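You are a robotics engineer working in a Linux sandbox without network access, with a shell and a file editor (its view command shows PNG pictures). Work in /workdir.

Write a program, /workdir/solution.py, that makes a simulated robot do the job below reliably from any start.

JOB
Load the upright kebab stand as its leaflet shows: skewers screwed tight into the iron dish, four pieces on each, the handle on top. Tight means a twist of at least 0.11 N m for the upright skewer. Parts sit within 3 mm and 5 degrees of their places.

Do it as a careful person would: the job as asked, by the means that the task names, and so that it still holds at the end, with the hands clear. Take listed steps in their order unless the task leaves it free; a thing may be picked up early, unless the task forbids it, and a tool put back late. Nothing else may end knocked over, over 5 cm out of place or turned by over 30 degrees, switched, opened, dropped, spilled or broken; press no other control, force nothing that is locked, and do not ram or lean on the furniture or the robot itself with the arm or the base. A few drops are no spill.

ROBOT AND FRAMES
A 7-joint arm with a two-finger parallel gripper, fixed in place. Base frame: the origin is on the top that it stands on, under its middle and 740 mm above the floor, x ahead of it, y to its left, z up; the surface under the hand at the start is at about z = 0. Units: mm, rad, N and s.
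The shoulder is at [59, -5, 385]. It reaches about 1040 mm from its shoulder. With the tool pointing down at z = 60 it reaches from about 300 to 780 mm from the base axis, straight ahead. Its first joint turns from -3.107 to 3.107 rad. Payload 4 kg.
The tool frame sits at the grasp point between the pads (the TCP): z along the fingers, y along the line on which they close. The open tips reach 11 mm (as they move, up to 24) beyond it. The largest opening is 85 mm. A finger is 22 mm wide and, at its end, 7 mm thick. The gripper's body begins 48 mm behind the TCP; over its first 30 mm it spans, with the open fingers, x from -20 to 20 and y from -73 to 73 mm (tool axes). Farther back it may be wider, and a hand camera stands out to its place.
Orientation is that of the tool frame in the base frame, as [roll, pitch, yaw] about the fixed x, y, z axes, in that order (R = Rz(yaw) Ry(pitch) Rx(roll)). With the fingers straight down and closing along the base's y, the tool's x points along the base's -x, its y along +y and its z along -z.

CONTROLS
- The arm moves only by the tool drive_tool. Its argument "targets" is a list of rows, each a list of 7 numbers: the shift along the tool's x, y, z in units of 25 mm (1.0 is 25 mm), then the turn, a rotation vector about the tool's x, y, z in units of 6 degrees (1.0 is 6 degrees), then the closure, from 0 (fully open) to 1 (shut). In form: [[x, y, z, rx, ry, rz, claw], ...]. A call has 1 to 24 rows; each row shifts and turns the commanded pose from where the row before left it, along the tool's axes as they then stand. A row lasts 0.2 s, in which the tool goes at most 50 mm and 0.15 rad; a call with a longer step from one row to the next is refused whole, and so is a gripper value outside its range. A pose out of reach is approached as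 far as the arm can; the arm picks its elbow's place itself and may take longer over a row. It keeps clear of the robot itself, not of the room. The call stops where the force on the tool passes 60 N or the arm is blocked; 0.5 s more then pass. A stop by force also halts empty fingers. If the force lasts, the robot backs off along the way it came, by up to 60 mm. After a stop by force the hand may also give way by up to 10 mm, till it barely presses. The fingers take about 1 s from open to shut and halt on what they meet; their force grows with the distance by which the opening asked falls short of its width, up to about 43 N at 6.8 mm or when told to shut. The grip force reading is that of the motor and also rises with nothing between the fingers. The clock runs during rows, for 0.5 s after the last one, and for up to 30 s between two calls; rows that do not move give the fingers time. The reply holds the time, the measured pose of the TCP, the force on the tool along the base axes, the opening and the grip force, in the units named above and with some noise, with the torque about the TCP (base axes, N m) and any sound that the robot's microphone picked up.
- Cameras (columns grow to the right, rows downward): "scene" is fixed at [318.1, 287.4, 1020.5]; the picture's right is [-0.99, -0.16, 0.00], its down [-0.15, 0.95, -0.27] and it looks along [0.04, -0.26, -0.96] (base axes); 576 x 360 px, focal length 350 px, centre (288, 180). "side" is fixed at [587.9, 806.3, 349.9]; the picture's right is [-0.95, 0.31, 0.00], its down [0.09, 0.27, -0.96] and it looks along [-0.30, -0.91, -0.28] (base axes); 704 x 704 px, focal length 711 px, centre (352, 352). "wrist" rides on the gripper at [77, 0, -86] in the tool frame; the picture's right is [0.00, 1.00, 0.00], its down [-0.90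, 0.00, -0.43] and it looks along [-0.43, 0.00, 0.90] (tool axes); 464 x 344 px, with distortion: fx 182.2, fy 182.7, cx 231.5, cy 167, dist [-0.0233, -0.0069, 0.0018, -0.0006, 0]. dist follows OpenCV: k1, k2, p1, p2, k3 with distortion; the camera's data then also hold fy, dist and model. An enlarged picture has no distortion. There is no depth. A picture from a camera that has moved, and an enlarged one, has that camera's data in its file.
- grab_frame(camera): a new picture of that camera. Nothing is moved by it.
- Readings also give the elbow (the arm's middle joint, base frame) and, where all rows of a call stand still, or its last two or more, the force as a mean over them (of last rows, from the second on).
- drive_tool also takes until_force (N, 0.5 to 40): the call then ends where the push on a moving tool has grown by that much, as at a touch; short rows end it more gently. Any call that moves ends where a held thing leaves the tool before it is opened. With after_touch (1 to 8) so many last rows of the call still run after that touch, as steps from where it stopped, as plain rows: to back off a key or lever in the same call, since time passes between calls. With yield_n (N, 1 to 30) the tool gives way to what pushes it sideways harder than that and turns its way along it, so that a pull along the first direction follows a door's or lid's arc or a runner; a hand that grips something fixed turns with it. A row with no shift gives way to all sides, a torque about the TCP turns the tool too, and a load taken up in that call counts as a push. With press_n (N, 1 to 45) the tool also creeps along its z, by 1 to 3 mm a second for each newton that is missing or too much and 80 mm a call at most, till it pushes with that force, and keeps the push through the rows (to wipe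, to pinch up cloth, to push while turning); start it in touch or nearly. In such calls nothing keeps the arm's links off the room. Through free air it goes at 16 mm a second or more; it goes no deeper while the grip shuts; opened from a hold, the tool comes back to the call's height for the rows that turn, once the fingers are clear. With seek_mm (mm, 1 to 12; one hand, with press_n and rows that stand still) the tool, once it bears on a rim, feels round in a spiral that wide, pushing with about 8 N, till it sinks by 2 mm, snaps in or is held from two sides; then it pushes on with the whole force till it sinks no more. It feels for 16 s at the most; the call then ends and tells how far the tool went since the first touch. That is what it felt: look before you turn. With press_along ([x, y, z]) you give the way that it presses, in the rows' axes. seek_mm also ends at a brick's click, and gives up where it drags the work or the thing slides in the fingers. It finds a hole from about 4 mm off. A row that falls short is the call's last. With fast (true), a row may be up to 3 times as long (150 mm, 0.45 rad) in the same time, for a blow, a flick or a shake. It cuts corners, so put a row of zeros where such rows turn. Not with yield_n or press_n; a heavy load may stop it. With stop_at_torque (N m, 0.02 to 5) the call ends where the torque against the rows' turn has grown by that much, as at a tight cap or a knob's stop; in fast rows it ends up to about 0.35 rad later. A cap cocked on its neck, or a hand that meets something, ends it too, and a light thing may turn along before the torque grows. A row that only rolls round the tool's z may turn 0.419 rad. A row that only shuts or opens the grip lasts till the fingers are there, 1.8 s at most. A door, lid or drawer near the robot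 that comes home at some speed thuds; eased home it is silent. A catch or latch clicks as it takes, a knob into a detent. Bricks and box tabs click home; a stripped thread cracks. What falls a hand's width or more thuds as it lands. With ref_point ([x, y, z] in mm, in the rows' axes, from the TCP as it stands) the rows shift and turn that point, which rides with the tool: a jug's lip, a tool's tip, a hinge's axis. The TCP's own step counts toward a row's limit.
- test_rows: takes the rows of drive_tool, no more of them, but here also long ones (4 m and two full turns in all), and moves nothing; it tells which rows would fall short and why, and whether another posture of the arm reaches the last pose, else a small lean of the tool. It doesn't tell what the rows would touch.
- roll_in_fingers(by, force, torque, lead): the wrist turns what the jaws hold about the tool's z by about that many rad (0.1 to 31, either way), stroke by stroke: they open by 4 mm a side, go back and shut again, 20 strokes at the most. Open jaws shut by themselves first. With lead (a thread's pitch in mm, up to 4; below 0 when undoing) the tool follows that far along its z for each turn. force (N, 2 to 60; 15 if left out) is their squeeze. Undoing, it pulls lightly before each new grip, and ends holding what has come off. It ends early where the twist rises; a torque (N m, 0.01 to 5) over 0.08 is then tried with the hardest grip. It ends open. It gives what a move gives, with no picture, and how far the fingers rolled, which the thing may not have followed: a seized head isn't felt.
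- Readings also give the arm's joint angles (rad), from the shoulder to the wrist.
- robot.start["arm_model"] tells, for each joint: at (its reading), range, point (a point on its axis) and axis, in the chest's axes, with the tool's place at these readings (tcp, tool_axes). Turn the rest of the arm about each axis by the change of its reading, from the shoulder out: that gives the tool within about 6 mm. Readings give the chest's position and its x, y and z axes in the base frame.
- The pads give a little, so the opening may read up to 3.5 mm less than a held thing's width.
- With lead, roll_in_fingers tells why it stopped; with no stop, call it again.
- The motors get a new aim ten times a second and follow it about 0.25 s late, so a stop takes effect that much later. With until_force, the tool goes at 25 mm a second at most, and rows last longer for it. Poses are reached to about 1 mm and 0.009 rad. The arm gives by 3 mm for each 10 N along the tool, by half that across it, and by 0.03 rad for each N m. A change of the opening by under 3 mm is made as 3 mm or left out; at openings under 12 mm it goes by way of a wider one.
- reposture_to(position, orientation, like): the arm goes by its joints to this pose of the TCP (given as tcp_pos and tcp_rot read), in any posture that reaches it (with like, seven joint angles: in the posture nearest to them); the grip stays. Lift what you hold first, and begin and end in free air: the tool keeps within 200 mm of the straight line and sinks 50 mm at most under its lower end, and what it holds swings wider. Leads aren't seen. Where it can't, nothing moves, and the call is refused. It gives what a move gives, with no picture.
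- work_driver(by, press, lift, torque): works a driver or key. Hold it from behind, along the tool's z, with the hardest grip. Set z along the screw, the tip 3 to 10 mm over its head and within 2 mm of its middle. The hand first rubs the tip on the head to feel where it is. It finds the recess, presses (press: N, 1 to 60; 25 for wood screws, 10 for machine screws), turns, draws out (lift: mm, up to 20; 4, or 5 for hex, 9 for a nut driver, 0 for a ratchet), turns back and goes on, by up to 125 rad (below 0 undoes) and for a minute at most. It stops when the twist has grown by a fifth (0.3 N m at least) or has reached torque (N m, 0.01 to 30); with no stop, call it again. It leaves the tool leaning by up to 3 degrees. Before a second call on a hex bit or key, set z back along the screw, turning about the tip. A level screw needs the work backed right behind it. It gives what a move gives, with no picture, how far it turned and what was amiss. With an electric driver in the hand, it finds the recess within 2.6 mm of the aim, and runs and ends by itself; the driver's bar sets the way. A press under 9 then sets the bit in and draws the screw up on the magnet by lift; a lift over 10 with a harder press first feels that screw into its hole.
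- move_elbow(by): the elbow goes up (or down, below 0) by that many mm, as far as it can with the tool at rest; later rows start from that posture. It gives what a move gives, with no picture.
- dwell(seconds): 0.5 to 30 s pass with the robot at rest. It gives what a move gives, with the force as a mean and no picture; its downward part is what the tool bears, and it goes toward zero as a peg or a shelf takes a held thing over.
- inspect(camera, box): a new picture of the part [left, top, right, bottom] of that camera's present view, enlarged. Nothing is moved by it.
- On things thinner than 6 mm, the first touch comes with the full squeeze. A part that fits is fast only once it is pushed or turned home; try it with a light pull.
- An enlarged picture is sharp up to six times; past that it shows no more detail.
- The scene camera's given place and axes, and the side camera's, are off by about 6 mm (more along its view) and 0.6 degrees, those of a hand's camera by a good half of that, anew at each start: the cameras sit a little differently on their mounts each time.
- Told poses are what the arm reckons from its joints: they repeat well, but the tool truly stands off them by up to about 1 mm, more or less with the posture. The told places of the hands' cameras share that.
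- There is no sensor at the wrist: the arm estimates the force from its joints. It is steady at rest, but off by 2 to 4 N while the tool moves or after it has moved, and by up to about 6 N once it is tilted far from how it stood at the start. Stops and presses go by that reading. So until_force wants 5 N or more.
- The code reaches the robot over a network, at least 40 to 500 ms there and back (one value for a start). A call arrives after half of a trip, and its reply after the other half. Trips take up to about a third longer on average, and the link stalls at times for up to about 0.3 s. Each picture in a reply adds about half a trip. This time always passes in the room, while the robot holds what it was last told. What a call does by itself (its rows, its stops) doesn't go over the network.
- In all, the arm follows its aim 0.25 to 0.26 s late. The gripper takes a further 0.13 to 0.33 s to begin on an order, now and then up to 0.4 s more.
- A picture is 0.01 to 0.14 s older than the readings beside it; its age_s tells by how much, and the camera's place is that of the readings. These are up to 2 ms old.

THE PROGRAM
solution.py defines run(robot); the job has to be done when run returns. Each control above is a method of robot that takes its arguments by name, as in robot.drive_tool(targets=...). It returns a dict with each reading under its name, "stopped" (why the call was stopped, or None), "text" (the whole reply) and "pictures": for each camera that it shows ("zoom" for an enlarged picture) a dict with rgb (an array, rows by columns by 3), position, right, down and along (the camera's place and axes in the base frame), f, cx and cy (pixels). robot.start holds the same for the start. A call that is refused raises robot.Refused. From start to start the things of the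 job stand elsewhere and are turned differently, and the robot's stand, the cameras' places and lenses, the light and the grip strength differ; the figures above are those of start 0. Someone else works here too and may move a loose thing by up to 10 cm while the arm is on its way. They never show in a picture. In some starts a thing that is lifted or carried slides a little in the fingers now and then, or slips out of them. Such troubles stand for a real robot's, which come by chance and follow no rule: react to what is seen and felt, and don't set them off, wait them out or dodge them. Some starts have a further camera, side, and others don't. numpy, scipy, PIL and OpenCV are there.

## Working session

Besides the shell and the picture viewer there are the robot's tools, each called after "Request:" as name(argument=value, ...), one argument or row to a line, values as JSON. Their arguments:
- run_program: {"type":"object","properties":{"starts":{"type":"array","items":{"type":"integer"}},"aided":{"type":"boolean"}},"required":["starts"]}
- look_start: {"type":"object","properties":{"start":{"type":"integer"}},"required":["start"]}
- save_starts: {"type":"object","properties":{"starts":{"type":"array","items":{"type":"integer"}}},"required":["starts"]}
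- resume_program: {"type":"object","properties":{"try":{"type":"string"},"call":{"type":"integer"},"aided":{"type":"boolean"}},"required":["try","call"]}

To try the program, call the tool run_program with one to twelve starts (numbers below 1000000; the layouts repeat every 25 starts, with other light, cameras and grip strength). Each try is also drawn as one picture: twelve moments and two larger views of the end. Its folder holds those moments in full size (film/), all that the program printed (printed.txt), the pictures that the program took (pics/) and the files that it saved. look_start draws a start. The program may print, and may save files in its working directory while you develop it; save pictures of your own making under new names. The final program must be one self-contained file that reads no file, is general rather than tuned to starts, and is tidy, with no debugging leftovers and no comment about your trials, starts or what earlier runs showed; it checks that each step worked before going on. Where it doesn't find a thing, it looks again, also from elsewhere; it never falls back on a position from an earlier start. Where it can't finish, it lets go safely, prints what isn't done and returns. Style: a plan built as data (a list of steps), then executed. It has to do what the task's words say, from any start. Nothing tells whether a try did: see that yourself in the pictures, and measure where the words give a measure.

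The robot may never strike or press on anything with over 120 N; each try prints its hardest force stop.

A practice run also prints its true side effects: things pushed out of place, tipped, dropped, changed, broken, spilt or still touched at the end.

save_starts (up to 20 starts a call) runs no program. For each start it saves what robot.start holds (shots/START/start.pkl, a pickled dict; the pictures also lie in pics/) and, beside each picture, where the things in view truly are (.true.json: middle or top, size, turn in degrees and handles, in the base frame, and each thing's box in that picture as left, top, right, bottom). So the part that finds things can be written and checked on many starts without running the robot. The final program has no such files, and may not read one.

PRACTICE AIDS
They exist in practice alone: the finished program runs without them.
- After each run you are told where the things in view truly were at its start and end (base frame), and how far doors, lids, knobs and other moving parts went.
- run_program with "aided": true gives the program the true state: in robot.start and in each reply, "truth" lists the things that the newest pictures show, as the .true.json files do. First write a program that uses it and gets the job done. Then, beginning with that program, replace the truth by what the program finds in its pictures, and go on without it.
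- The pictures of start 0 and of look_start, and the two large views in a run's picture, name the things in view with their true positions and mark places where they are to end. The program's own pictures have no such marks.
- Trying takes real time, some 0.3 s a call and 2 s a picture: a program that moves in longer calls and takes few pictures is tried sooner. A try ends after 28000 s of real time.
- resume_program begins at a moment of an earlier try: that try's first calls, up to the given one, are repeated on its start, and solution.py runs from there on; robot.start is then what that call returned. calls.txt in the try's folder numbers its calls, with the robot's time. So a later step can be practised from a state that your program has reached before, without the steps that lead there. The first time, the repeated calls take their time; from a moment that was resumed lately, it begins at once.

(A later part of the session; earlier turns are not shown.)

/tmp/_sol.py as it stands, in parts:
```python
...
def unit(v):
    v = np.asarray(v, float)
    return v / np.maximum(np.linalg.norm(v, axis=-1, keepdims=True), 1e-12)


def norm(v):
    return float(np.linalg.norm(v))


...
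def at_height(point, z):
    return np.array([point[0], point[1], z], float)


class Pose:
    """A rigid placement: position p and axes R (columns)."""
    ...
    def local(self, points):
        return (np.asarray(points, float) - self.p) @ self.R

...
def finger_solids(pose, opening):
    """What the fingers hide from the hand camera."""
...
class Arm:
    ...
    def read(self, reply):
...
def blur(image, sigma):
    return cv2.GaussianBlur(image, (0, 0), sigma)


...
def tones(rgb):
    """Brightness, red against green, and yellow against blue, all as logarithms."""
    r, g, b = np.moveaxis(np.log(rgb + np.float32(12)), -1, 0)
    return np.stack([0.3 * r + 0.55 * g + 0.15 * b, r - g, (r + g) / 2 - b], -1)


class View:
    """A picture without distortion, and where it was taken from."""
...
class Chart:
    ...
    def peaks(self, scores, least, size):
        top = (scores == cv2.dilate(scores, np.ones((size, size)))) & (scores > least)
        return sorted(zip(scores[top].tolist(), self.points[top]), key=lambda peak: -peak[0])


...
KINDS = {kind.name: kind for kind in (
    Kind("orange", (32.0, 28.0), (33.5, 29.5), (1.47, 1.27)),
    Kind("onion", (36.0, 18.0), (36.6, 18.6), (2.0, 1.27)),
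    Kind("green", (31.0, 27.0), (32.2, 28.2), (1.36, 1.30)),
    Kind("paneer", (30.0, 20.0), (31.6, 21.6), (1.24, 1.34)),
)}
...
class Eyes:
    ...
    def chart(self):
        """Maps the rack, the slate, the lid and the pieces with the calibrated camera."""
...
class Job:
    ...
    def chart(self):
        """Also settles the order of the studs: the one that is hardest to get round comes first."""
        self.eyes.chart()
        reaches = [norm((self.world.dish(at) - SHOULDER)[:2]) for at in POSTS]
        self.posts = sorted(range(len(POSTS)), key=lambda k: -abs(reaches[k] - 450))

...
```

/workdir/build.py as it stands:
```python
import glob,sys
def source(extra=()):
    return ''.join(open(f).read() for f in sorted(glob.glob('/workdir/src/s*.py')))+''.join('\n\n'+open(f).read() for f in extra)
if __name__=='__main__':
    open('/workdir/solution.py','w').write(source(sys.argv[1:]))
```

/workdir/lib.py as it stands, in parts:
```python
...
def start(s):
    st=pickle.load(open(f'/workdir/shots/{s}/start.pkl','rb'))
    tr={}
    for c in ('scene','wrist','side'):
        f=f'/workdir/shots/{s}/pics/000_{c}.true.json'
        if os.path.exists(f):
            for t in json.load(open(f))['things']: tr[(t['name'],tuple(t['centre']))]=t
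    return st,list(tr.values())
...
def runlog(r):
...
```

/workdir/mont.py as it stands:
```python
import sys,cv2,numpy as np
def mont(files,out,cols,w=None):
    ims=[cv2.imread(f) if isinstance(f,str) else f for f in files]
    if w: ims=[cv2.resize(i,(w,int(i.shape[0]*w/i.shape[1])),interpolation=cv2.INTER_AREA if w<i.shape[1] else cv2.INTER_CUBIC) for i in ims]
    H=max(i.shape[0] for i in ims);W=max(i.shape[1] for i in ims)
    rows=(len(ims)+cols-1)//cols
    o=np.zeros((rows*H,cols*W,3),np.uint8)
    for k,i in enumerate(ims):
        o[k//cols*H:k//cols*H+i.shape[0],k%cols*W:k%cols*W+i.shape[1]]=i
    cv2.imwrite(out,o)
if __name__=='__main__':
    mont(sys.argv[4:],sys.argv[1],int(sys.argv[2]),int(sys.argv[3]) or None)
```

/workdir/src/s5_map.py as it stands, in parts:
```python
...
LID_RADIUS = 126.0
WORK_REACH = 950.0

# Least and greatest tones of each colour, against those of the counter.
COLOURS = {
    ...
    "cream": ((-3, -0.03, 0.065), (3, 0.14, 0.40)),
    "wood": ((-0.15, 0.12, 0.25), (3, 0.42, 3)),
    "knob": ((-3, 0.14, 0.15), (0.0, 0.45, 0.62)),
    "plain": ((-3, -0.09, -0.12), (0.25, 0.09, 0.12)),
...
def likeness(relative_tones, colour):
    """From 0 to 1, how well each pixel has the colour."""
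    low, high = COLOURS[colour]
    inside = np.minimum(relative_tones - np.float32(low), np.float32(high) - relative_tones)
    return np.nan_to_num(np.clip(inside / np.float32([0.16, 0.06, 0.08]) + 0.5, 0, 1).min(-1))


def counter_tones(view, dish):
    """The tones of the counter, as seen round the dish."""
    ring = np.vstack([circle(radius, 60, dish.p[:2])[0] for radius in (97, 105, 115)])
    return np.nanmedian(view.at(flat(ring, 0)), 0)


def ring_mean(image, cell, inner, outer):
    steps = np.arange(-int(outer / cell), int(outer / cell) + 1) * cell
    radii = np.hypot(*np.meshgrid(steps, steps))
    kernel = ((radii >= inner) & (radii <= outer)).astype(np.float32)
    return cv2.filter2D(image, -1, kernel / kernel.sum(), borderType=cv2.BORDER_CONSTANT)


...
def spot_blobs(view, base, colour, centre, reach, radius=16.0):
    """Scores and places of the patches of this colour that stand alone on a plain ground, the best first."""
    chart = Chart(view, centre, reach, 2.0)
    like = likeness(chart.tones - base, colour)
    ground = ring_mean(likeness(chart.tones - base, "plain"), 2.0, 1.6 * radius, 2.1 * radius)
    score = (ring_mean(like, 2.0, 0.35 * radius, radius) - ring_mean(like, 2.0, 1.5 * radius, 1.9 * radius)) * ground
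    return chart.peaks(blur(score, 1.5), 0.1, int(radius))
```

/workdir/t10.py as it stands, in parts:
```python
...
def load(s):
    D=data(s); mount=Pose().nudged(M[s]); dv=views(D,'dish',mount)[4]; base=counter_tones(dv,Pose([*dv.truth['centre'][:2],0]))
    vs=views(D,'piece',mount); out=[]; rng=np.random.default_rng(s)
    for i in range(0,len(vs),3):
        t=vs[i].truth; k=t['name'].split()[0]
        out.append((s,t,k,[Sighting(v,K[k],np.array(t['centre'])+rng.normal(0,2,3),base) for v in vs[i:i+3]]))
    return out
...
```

```bash
cd /workdir && python - <<'E'
def sub(f,a,b,n=1):
    s=open(f).read(); assert s.count(a)>=1,(f,a); open(f,'w').write(s.replace(a,b,n))
sub('src/s5_map.py','''    "wood": ((-0.15, 0.12, 0.25), (3, 0.42, 3)),
''','''    "pale": ((-0.15, -0.07, -0.20), (3, 0.14, 0.40)),
''')
sub('src/s5_map.py','''    like = likeness(chart.tones - base, colour)
    ground = ring_mean(likeness(chart.tones - base, "plain"), 2.0, 1.6 * radius, 2.1 * radius)
    score = (ring_mean(like, 2.0, 0.35 * radius, radius) - ring_mean(like, 2.0, 1.5 * radius, 1.9 * radius)) * ground
    return chart.peaks(blur(score, 1.5), 0.1, int(radius))
''','''    relative = chart.tones - base

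    def around(image, inner, outer):
        return ring_mean(np.nan_to_num(image), chart.cell, inner * radius, outer * radius)

    def patches(like):
        return blur(around(like, 0.35, 1) - around(like, 1.5, 1.9), 1.5)

    score = patches(likeness(relative, colour))
    if colour == "paneer":
        # Glare bleaches paneer. It then shows as a white patch, or on a white counter by its hole alone.
        bleached = patches(np.clip((chart.tones[..., 0] - WHITE) / 0.05 + 1.5, 0, 1))
        hole = np.clip((around(relative[..., 0], 0.4, 0.7) - around(relative[..., 0], 0, 0.15)) / 0.4, 0, 0.8)
        score = np.max([score, bleached, hole * around(likeness(relative, "pale"), 0.4, 0.8) ** 4], 0)
    return chart.peaks(score * around(likeness(relative, "plain"), 1.6, 2.1), 0.1, int(radius))
''')
sub('src/s5_map.py','WORK_REACH = 950.0\n','WORK_REACH = 950.0\nWHITE = np.log(255 + 12)\n')
E
grep -n '"wood"' src/*.py
cat > t14.py <<'E'
from lib import *
import warnings; warnings.simplefilter('ignore')
def regain(v,g):
    if g==1: return v
    u=View({**v.raw,'rgb':np.clip(v.rgb.astype(float)*g,0,255).astype(np.uint8)},v.mount,v.told); u.blinds=v.blinds; return u
if __name__=='__main__':
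  cache='/tmp/charts.pkl'
  sets=[]
  for d in sorted(glob.glob('runs/02[01345]_start*')):
    if not os.path.exists(d+'/log.pkl'): continue
    L=runlog(d[5:]+('' if d[-1]!='1' or 1 else '')) if 0 else None
    raw=pickle.load(open(d+'/log.pkl','rb')); es=[e for e in raw['log'] if e['tag']=='chart']
    if not es: continue
    vs=[]
    for x in es[0]['views']:
        v=View({**x['raw'],'rgb':cv2.imdecode(x['png'],1)},Pose(*x['mount']),Pose(*x['told'])); v.raw=x['raw']; v.blinds=finger_solids(Pose(*x['hand']),x['w']); vs.append(v)
    s=int(d.split('start')[1]); sets.append((s,vs,raw['tones'],{k:Pose(*p) for k,p in raw['world'].items()}))
  for target in (None,5.55,4.6):
    res={k:([],[]) for k in KINDS}
    for s,vs,base,W in sets:
        g=1 if target is None else (np.exp(target)-12)/(np.exp(base[0])-12)
        if target and base[0]>5.4: continue
        vs=[regain(v,g) for v in vs]
        if g!=1:
            r,gg=np.exp(base[0]+0.55*base[1]+.15*(base[2]+0)),0
            base=np.nanmedian([counter_tones(v,W['dish']) for v in vs],0)
        tr=start(s%25)[1]
        for k in KINDS:
            T=[np.array(t['centre']) for t in tr if k in t['name']]; best=[0]*len(T); fp=[]
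            for v in vs:
                for sc,p in spot_blobs(v,base,k,at_height(W['slate'].p,22),330):
                    ray=unit(p-v.pose.p); dist=[norm(np.cross(t-p,ray)) for t in T]; j=int(np.argmin(dist))
                    b=W['leaflet'].local(p)
                    if dist[j]<18: best[j]=max(best[j],sc)
                    elif not (b[1]>0 and abs(b[0])<210): fp.append((round(sc,2),s,*p[:2].round().astype(int).tolist()))
            res[k][0].extend((round(b,2),s) for b in best); res[k][1].extend(fp)
    print('target',target)
    for k in KINDS: print(' ',k,'worst',sorted(res[k][0])[:7],'\n      false',sorted(res[k][1])[::-1][:5],sum(f[0]>.45 for f in res[k][1]))
E
time python t14.py
```

```text
target None
  orange worst [(0.64, 211), (0.69, 203), (0.73, 203), (0.75, 212), (0.87, 201), (0.87, 208), (0.87, 222)] 
      false [] 0
  onion worst [(0.41, 203), (0.6, 203), (0.7, 203), (0.81, 201), (0.87, 2), (0.88, 213), (0.89, 210)] 
      false [(0.26, 0, 516, 264), (0.18, 0, 602, 382), (0.17, 211, 306, 318), (0.16, 0, 634, 382), (0.15, 2, 77, 34)] 0
  green worst [(0.9, 0), (0.9, 201), (0.9, 208), (0.91, 0), (0.91, 1), (0.91, 210), (0.91, 212)] 
      false [] 0
  paneer worst [(0.6, 206), (0.65, 211), (0.75, 212), (0.79, 1), (0.8, 0), (0.8, 0), (0.8, 2)] 
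      false [(0.79, 203, 277, 473), (0.77, 203, 281, 471), (0.73, 203, 155, 343), (0.7, 203, 155, 341), (0.65, 203, 279, 469)] 46
target 5.55
  orange worst [(0.42, 208), (0.43, 210), (0.47, 2), (0.48, 201), (0.48, 211), (0.49, 1), (0.5, 206)] 
      false [(0.14, 206, 523, -457), (0.13, 206, 519, -463)] 0
  onion worst [(0.43, 210), (0.44, 210), (0.45, 208), (0.51, 2), (0.51, 204), (0.51, 213), (0.56, 208)] 
      false [(0.38, 0, 652, -24), (0.37, 0, 654, -22), (0.37, 0, 412, -18), (0.35, 0, 412, -16), (0.33, 0, 652, -22)] 0
  green worst [(0.61, 0), (0.65, 206), (0.73, 208), (0.77, 204), (0.8, 212), (0.83, 16), (0.87, 208)] 
      false [(0.14, 206, 545, -461), (0.14, 206, 535, -473)] 0
  paneer worst [(0.44, 222), (0.47, 0), (0.59, 206), (0.62, 211), (0.63, 211), (0.68, 0), (0.7, 208)] 
      false [(0.8, 211, 474, 324), (0.78, 213, 312, 378), (0.78, 210, 321, 499), (0.78, 210, 317, 499), (0.78, 210, 229, 347)] 275
target 4.6
  orange worst [(0.66, 211), (0.76, 212), (0.82, 201), (0.86, 16), (0.88, 213), (0.88, 222), (0.89, 213)] 
      false [] 0
  onion worst [(0.77, 201), (0.79, 212), (0.85, 2), (0.87, 213), (0.89, 16), (0.89, 210), (0.89, 213)] 
      false [(0.21, 0, 516, 264), (0.15, 211, 306, 320), (0.13, 0, 602, 382), (0.12, 0, 634, 382), (0.12, 0, 410, -18)] 0
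  green worst [(0.89, 0), (0.89, 201), (0.9, 0), (0.9, 1), (0.91, 201), (0.91, 208), (0.91, 210)] 
      false [] 0
  paneer worst [(0.45, 206), (0.71, 211), (0.71, 212), (0.79, 1), (0.79, 212), (0.8, 0), (0.8, 0)] 
      false [(0.56, 212, 316, 645), (0.56, 204, 708, -190), (0.56, 0, 606, 226), (0.55, 204, 818, -152), (0.55, 204, 690, -234)] 32
real	0m24.244s
user	0m23.220s
sys	0m1.343s
```

```bash
cd /workdir && cat build.py && wc -l src/*.py && cat src/s0_head.py src/s1_geom.py src/s2_arm.py
```

```text
import glob,sys
def source(extra=()):
    return ''.join(open(f).read() for f in sorted(glob.glob('/workdir/src/s*.py')))+''.join('\n\n'+open(f).read() for f in extra)
if __name__=='__main__':
    open('/workdir/solution.py','w').write(source(sys.argv[1:]))
    13 src/s0_head.py
   175 src/s1_geom.py
   302 src/s2_arm.py
   175 src/s3_view.py
   148 src/s4_fit.py
   118 src/s5_map.py
   122 src/s6_piece.py
   148 src/s7_parts.py
   325 src/s8_eyes.py
   255 src/s9a_hands.py
   340 src/s9b_job.py
    49 src/s9c_plan.py
  2170 total
"""Loads the upright kebab stand as its leaflet shows.

The scene camera gives a rough map of the counter. The hand camera measures
each part just before it is gripped and again before it is fitted.
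"""

import functools
import itertools

import cv2
import numpy as np
from scipy import ndimage
from scipy.spatial.transform import Rotation


# --------------------------------------------------------------------------
# Geometry
# --------------------------------------------------------------------------

UP = np.array([0.0, 0.0, 1.0])
DEG = np.pi / 180


def unit(v):
    v = np.asarray(v, float)
    return v / np.maximum(np.linalg.norm(v, axis=-1, keepdims=True), 1e-12)


def norm(v):
    return float(np.linalg.norm(v))


def rot(vector):
    return cv2.Rodrigues(np.asarray(vector, float))[0]


def rotvec(matrix):
    return Rotation.from_matrix(matrix).as_rotvec()


def spin(angle):
    return rot(UP * angle)


def heading(angle):
    return np.array([np.cos(angle), np.sin(angle), 0.0])


def bearing(v):
    return float(np.arctan2(v[1], v[0]))


def wrap(angle, period=2 * np.pi):
    return (angle + period / 2) % period - period / 2


def angle_between(a, b):
    return float(np.arccos(np.clip(unit(a) @ unit(b), -1, 1)))


def swing(a, b):
    """The least rotation that takes direction a to direction b."""
    return rot(unit(np.cross(a, b)) * angle_between(a, b))


def at_height(point, z):
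    return np.array([point[0], point[1], z], float)


class Pose:
    """A rigid placement: position p and axes R (columns)."""

    def __init__(self, p=(0, 0, 0), R=None):
        self.p = np.array(p, float)
        self.R = np.eye(3) if R is None else np.array(R, float)

    def __matmul__(self, other):
        return Pose(self.p + self.R @ other.p, self.R @ other.R)

    def __call__(self, points):
        return np.asarray(points, float) @ self.R.T + self.p

    def local(self, points):
        return (np.asarray(points, float) - self.p) @ self.R

    def inverse(self):
        return Pose(-self.R.T @ self.p, self.R.T)

    def shifted(self, by):
        return Pose(self.p + by, self.R)

    def raised(self, by):
        return self.shifted(UP * by)

    def turned(self, R, about):
        return Pose(about + R @ (self.p - about), R @ self.R)

    def nudged(self, change):
        """Shifted by change[:3] and turned about itself by change[3:]."""
        return Pose(self.p + change[:3], rot(change[3:6]) @ self.R)

    @property
    def axis(self):
        return self.R[:, 2]

    @property
    def yaw(self):
        return bearing(self.R[:, 0])

    @property
    def tilt(self):
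        return angle_between(self.axis, UP)


def hand_axes(azimuth, lean=0.0):
    """Tool axes with the fingers down and closing level.

    The camera is on the side of the azimuth; a positive lean moves the wrist
    to that side, so that the camera comes lower.
    """
    x = heading(azimuth)
    return np.column_stack([x, np.cross(-UP, x), -UP]) @ rot([0, -lean, 0])


def hand_at(point, axes, depth=0.0):
    """The tool pose that has the point so deep along its fingers."""
    return Pose(point - axes[:, 2] * depth, axes)


class Solid:
    """An obstacle: a box, a cylinder or a ring, grown by a margin."""

    def __init__(self, shape, pose, half, grow=0.0):
        self.shape, self.pose, self.grow = shape, pose, grow
        self.half = np.array(half, float)

    def distance(self, points):
        q = self.pose.local(points)
        if self.shape == "box":
            over = np.abs(q) - self.half
        else:
            radial = np.hypot(q[..., 0], q[..., 1]) - self.half[0]
            if self.shape == "ring":
                radial = np.abs(radial) - self.half[1]
            over = np.stack([radial, np.abs(q[..., 2]) - self.half[-1]], -1)
        outside = np.sqrt((np.maximum(over, 0) ** 2).sum(-1))
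        return outside + np.minimum(over.max(-1), 0) - self.grow


def post(pose, radius, low, high, grow=0.0):
    """A cylinder along the pose's z axis."""
    return Solid("cylinder", pose @ Pose([0, 0, (low + high) / 2]), [radius, (high - low) / 2], grow)


def block(pose, low, high, grow=0.0):
    low, high = np.array(low, float), np.array(high, float)
    return Solid("box", pose @ Pose((low + high) / 2), (high - low) / 2, grow)


def balls_in_box(low, high, largest=9.0):
    """Balls (x, y, z, radius) that line a box from within."""
    low, high = np.minimum(low, high), np.maximum(low, high)
    radius = min(largest, (high - low).min() / 2)
    counts = np.ceil((high - low - 2 * radius) / (1.6 * radius) - 1e-6).astype(int) + 1
    index = np.indices(counts).reshape(3, -1).T
    index = index[((index == 0) | (index == counts - 1)).any(1)]
    centres = low + radius + index / np.maximum(counts - 1, 1) * (high - low - 2 * radius)
    return np.column_stack([centres, np.full(len(centres), radius)])


def balls_along(start, end, radius):
    count = int(norm(np.subtract(end, start)) / max(radius, 6)) + 2
    return np.column_stack([np.linspace(start, end, count), np.full(count, radius)])


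def clearance(poses, balls, solids, enough=40.0):
    """For each pose, the least gap between the balls it carries and the solids."""
    R = np.array([pose.R for pose in poses])
    p = np.array([pose.p for pose in poses])
    centres = balls[:, :3] @ R.transpose(0, 2, 1) + p[:, None]
    middle = centres.mean(1)
    reach = (np.linalg.norm(balls[:, :3] - balls[:, :3].mean(0), axis=1) + balls[:, 3]).max()
    gaps = np.full(len(poses), enough)
    for solid in solids:
        near = solid.distance(middle) < reach + enough
        if near.any():
            gaps[near] = np.minimum(gaps[near], (solid.distance(centres[near]) - balls[:, 3]).min(1))
    return gaps


# --------------------------------------------------------------------------
# The arm: reach, the hand's outline, and moves
# --------------------------------------------------------------------------

SHOULDER = np.array([60.0, 0.0, 385.0])
UPPER_ARM, FOREARM, HAND_LENGTH = 420.8, 314.3, 309.5
WRIST_REACH = (255.0, 722.0)
FULL_OPENING = 85.0
PAD_LENGTH, PAD_HALF_WIDTH, PAD_THICKNESS = 37.5, 11.0, 7.0
PALM = 48.0
ROBOT_SOLIDS = [
    block(Pose(), [-85, -122, 0], [132, 225, 104]),
    post(Pose([60, 0, 0]), 62, 0, 460),
    post(Pose([-50, 175, 0]), 50, 0, 1200),
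]


class Trouble(Exception):
    """An attempt at a step did not work out."""


class Unreachable(Trouble):
    """The hand has no way to a pose."""


def tip_depth(opening):
    """How far the finger tips reach beyond the TCP at this opening."""
    return float(np.sqrt(57.5 ** 2 - (opening / 2 - 5.7) ** 2) - 33.0)


@functools.lru_cache(maxsize=None)
def hand_balls(opening):
    """The hand at this opening, as balls in the tool frame."""
    y, tip = opening / 2, tip_depth(opening)
    knuckle = 60 + opening * 0.16
    parts = [
        balls_in_box([-20, -42, -104], [20, 42, -62], 20),
        balls_in_box([-20, -24, -70], [20, 24, -PALM]),
        balls_in_box([-54, -20, -122], [-30, 20, -83]),
        balls_in_box([31, -47, -164], [77, 47, -141], 12),
        balls_along([0, 0, -135], [0, 0, -260], 40),
        balls_along([40, 0, -122], [70, 0, -106], 9),
        [[80, 0, -100, 21], [0, 0, -HAND_LENGTH, 62]],
    ]
    for side in (-1, 1):
        parts += [
            balls_in_box([-PAD_HALF_WIDTH, side * y, tip - PAD_LENGTH],
                         [PAD_HALF_WIDTH, side * (y + PAD_THICKNESS), tip]),
            balls_in_box([-7.5, side * (y + 3), tip - 42], [7.5, side * (y + 13), tip - 6]),
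            balls_in_box([-16, side * y, tip - 58], [16, side * (y + 31), tip - 40]),
        ]
        for x in (-8, 8):
            parts.append(balls_along([x, side * (y + 23), tip - 52], [x, side * (knuckle - 8), -82], 9))
            parts.append(balls_along([1.5 * x, side * (y + 7), tip - 48], [1.5 * x, side * 13, -75], 8))
    return np.vstack(parts)


def finger_solids(pose, opening):
    """What the fingers hide from the hand camera."""
    y, tip = opening / 2 + 0.3, tip_depth(opening)
    sides = pose, pose @ Pose(R=spin(np.pi))
    return [block(side, low, high) for side in sides for low, high in (
        ([-12.5, y, tip - 40], [12.5, y + 9, tip + 1.5]),
        ([-9, y, tip - 44], [9, y + 16, tip - 5]),
        ([-18, y + 3, tip - 75], [18, y + 34, tip - 36]))]


def wrist_of(pose):
    return pose.p - pose.axis * HAND_LENGTH


def arm_plane(wrist):
    """Joints 1, 2 and 4 with the elbow on top, the forearm's direction and the elbow's axis."""
    to_wrist = wrist - SHOULDER
    turn, span = bearing(to_wrist), norm(to_wrist)
    elbow = np.arccos(np.clip((span ** 2 - UPPER_ARM ** 2 - FOREARM ** 2) / (2 * UPPER_ARM * FOREARM), -1, 1))
    shoulder = np.arccos(to_wrist[2] / span) - np.arctan2(FOREARM * np.sin(elbow), UPPER_ARM + FOREARM * np.cos(elbow))
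    forearm = heading(turn) * np.sin(shoulder + elbow) + UP * np.cos(shoulder + elbow)
    return (turn, shoulder, elbow), forearm, heading(turn + np.pi / 2)


def untwisted_axes(wrist, direction):
    """The tool's axes when it points this way and is not rolled against the forearm."""
    _, forearm, across = arm_plane(wrist)
    x = np.cross(forearm, across)
    return swing(forearm, direction) @ np.column_stack([x, np.cross(forearm, x), forearm])


def twist_of(pose):
    relative = untwisted_axes(wrist_of(pose), pose.axis).T @ pose.R
    return -bearing(relative[:, 0])


def posture(pose):
    """Joint angles that roughly reach the pose with the elbow on top."""
    (turn, shoulder, elbow), forearm, across = arm_plane(wrist_of(pose))
    hinge = np.cross(forearm, pose.axis)
    side = 1.0 if hinge @ across >= 0 else -1.0
    bend = side * angle_between(forearm, pose.axis)
    roll = np.arctan2(side * hinge @ np.cross(across, forearm), side * hinge @ across)
    roll *= min(1.0, abs(bend) / 0.35)
    return np.array([turn, shoulder, 0.0, elbow, roll, bend, twist_of(pose) - roll])


def reachable(pose, slack=0.0):
    to_wrist = wrist_of(pose) - SHOULDER
    if not WRIST_REACH[0] - slack <= norm(to_wrist) <= WRIST_REACH[1] + slack or norm(to_wrist[:2]) < 170:
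        return False
    q = np.abs(posture(pose))
    return bool(q[0] < 2.9 and q[1] < 2.0 and q[5] < 1.9 and q[6] < 2.85 + slack / 40)


def between(start, end):
    """Poses from start to end that keep the wrist in reach and joint 7 within its range."""
    wrists = wrist_of(start), wrist_of(end)
    twists = twist_of(start), twist_of(end)
    turn = abs(twists[1] - twists[0]) + angle_between(start.axis, end.axis)
    count = int(max(norm(wrists[1] - wrists[0]) / 20, turn / 0.1)) + 1
    nearest = min(260.0, *(norm((w - SHOULDER)[:2]) for w in wrists))
    poses = []
    for s in np.arange(1, count) / count:
        wrist = wrists[0] + s * (wrists[1] - wrists[0]) - SHOULDER
        least = np.sqrt(max(nearest ** 2, WRIST_REACH[0] ** 2 - wrist[2] ** 2))
        wrist[:2] = unit(wrist[:2]) * max(norm(wrist[:2]), least)
        direction = unit(start.axis + s * (end.axis - start.axis))
        axes = untwisted_axes(wrist + SHOULDER, direction) @ spin(-twists[0] - s * (twists[1] - twists[0]))
        poses.append(Pose(wrist + SHOULDER + direction * HAND_LENGTH, axes))
    return poses + [end]


def blend(start, end, share):
    return Pose(start.p + share * (end.p - start.p), start.R @ rot(rotvec(start.R.T @ end.R) * share))


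def straight(start, end, step=15.0):
    count = int(max(norm(end.p - start.p) / step, norm(rotvec(start.R.T @ end.R)) / 0.1)) + 1
    return [blend(start, end, (k + 1) / count) for k in range(count)]


class Arm:
    """Moves the hand through the known obstacles and keeps the latest readings."""

    def __init__(self, robot, solids):
        self.robot, self.solids = robot, solids
        self.load = None
        self.read(robot.start)
        self.closure = float(np.clip(1 - self.opening / FULL_OPENING, 0, 1))

    def read(self, reply):
        self.reply = reply
        self.pose = Pose(reply["tcp_pos"], Rotation.from_euler("xyz", reply["tcp_rot"]).as_matrix())
        self.joints = np.array(reply["joint angles"])
        self.opening = reply["width"]
        self.force = np.array(reply.get("mean force", reply["contact_force"]))
        self.torque = np.array(reply["wrist_torque"])
        return reply["stopped"]

    def balls(self, opening=None, load=None):
        """The hand, with what it carries."""
        balls = hand_balls(round(min(FULL_OPENING, self.opening if opening is None else opening)))
        load = self.load if load is None else load
        return balls if load is None else np.vstack([balls, load])

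    def rows(self, path, step):
        """Rows of drive_tool that follow the path from where the tool is, starting and ending gently."""
        path = [self.pose] + path
        effort = np.cumsum([0.0] + [max(norm(b.p - a.p) / step, norm(rotvec(a.R.T @ b.R)) / 0.135, 1e-6)
                                    for a, b in zip(path, path[1:])])
        shares = np.ones(int(effort[-1]) + 1)
        if len(shares) > 2 and step > 10:
            shares = np.concatenate([[0.4], shares, [0.4]])
        rows, last = [], self.pose
        for place in np.interp(np.cumsum(shares) / shares.sum() * effort[-1], effort, np.arange(len(path))):
            k = min(int(place), len(path) - 2)
            pose = blend(path[k], path[k + 1], place - k)
            change = last.inverse() @ pose
            rows.append([*(change.p / 25).tolist(), *(rotvec(change.R) / (6 * DEG)).tolist(), self.closure])
            last = pose
        return rows

    def can_follow(self, path):
        """Asks the robot whether its joints allow the path."""
        rows = self.rows(path, 40.0)
        group = len(rows) // 24 + 1
        merged = []
        for first in range(0, len(rows), group):
            change = Pose()
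            for row in rows[first:first + group]:
                change = change @ Pose(np.array(row[:3]) * 25, rot(np.array(row[3:6]) * 6 * DEG))
            merged.append([*(change.p / 25).tolist(), *(rotvec(change.R) / (6 * DEG)).tolist(), self.closure])
        reply = self.robot.test_rows(targets=merged)
        return "would fall short" not in reply

    def follow(self, path, step=40.0, **guard):
        """Drives along the path; returns why it stopped early, if it did."""
        rows = self.rows(path, step)
        if not guard:
            rows += [[0, 0, 0, 0, 0, 0, self.closure]] * 2
        for part in np.array_split(rows, (len(rows) + 23) // 24):
            stopped = self.read(self.robot.drive_tool(targets=part.tolist(), **guard))
            if stopped:
                return stopped
        return None

    def line(self, goal, step=25.0, **guard):
        return self.follow(straight(self.pose, goal), step, **guard)

    def settle(self, goal, point=(0, 0, 0), within=1.2):
        """Takes out the error at this point of the tool's frame, as far as the joints' steps allow."""
        for _ in range(6):
            error = goal(point) - self.pose(point)
            if norm(rotvec(self.pose.R.T @ goal.R)) > 0.015:
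                self.follow([goal])
            elif norm(error * [1, 1, 0.5]) > within:
                self.follow([self.pose.shifted(error)])
            else:
                break

    def roll(self, angle, sink=0.0):
        """Turns the tool about its own z and advances along it."""
        count = int(abs(angle) / 0.3) + 1
        row = [0, 0, sink / count / 25, 0, 0, angle / count / (6 * DEG), self.closure]
        return self.read(self.robot.drive_tool(targets=[row] * count + [[0, 0, 0, 0, 0, 0, self.closure]]))

    def rest(self, seconds=0.5):
        self.read(self.robot.dwell(seconds=seconds))

    def grip(self, opening):
        self.closure = float(np.clip(1 - opening / FULL_OPENING, 0, 1))
        self.read(self.robot.drive_tool(targets=[[0, 0, 0, 0, 0, 0, self.closure]] * 3))

    def route(self, goal, margin):
        """A clear path to the goal: the direct one, or else the lowest one that goes over things."""
        balls, solids = self.balls(), self.solids()
        ends = clearance([self.pose, goal], balls, solids)
        for height in (0, 60, 100, 140, 180, 220, 260, 300, 340, 380, 420):
            over = [self.lifted(pose, height) for pose in (self.pose, goal)]
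            rise = straight(self.pose, over[0]) if over[0] is not self.pose else []
            fall = straight(over[1], goal) if over[1] is not goal else []
            across = between(*over)
            if not all(reachable(pose, 5) for pose in across + fall):
                continue
            gaps = [clearance(part, balls, solids).min() if part else margin for part in (rise, across, fall)]
            if (gaps[0] >= min(ends[0], 3) - 3 and gaps[2] >= min(ends[1], 3) - 1
                    and gaps[1] >= min(margin, max(ends.min(), 0.4 * margin) - 0.5)):
                return rise + across + fall
        raise Unreachable("no clear way for the hand")

    @staticmethod
    def lifted(pose, height):
        """The pose raised to this height, drawn inward where the arm would not reach."""
        if pose.p[2] >= height:
            return pose
        pose = pose.raised(height - pose.p[2])
        to_wrist = wrist_of(pose) - SHOULDER
        allowed = np.sqrt(max((WRIST_REACH[1] - 2) ** 2 - to_wrist[2] ** 2, 0))
        return pose.shifted(-heading(bearing(to_wrist)) * max(0, norm(to_wrist[:2]) - allowed))

    def straighten(self):
        """Brings the elbow back on top, with the hand in free air."""
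        balls, solids = self.balls(), self.solids()
        for height in (0, 200, 260, 320, 380):
            pose = self.lifted(self.pose, height)
            if clearance([pose.raised(-30)], balls, solids)[0] > 30:
                break
        if pose is not self.pose:
            self.line(pose)
        try:
            self.read(self.robot.reposture_to(position=self.reply["tcp_pos"], orientation=self.reply["tcp_rot"],
                                              like=posture(self.pose).tolist()))
        except self.robot.Refused:
            pass

    def travel(self, goal, margin=20.0, then=()):
        """Goes to the goal through free air, in a posture from which the poses after it can be reached."""
        crooked = abs(self.joints[2]) > 0.9 or abs(self.joints[4]) > 2.0
        for fresh in (crooked, True):
            if fresh:
                self.straighten()
            path = self.route(goal, margin)
            if self.can_follow(path + list(then)):
                break
        else:
            self.jump(goal, margin)
            path = self.route(goal, margin)
            if not self.can_follow(path + list(then)):
                raise Unreachable("the arm cannot get there")
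        stopped = self.follow(path)
        if stopped or norm(self.pose.p - goal.p) > 5:
            raise Trouble(f"the hand did not arrive ({stopped})")

    def jump(self, goal, margin):
        """Goes high over the goal and takes up the posture that suits it."""
        high = self.lifted(goal, 330)
        self.follow(self.route(high, margin))
        try:
            self.read(self.robot.reposture_to(position=high.p.tolist(), like=posture(high).tolist(),
                                              orientation=Rotation.from_matrix(high.R).as_euler("xyz").tolist()))
        except self.robot.Refused as refusal:
            raise Unreachable(f"the arm cannot get there ({refusal})") from refusal
```

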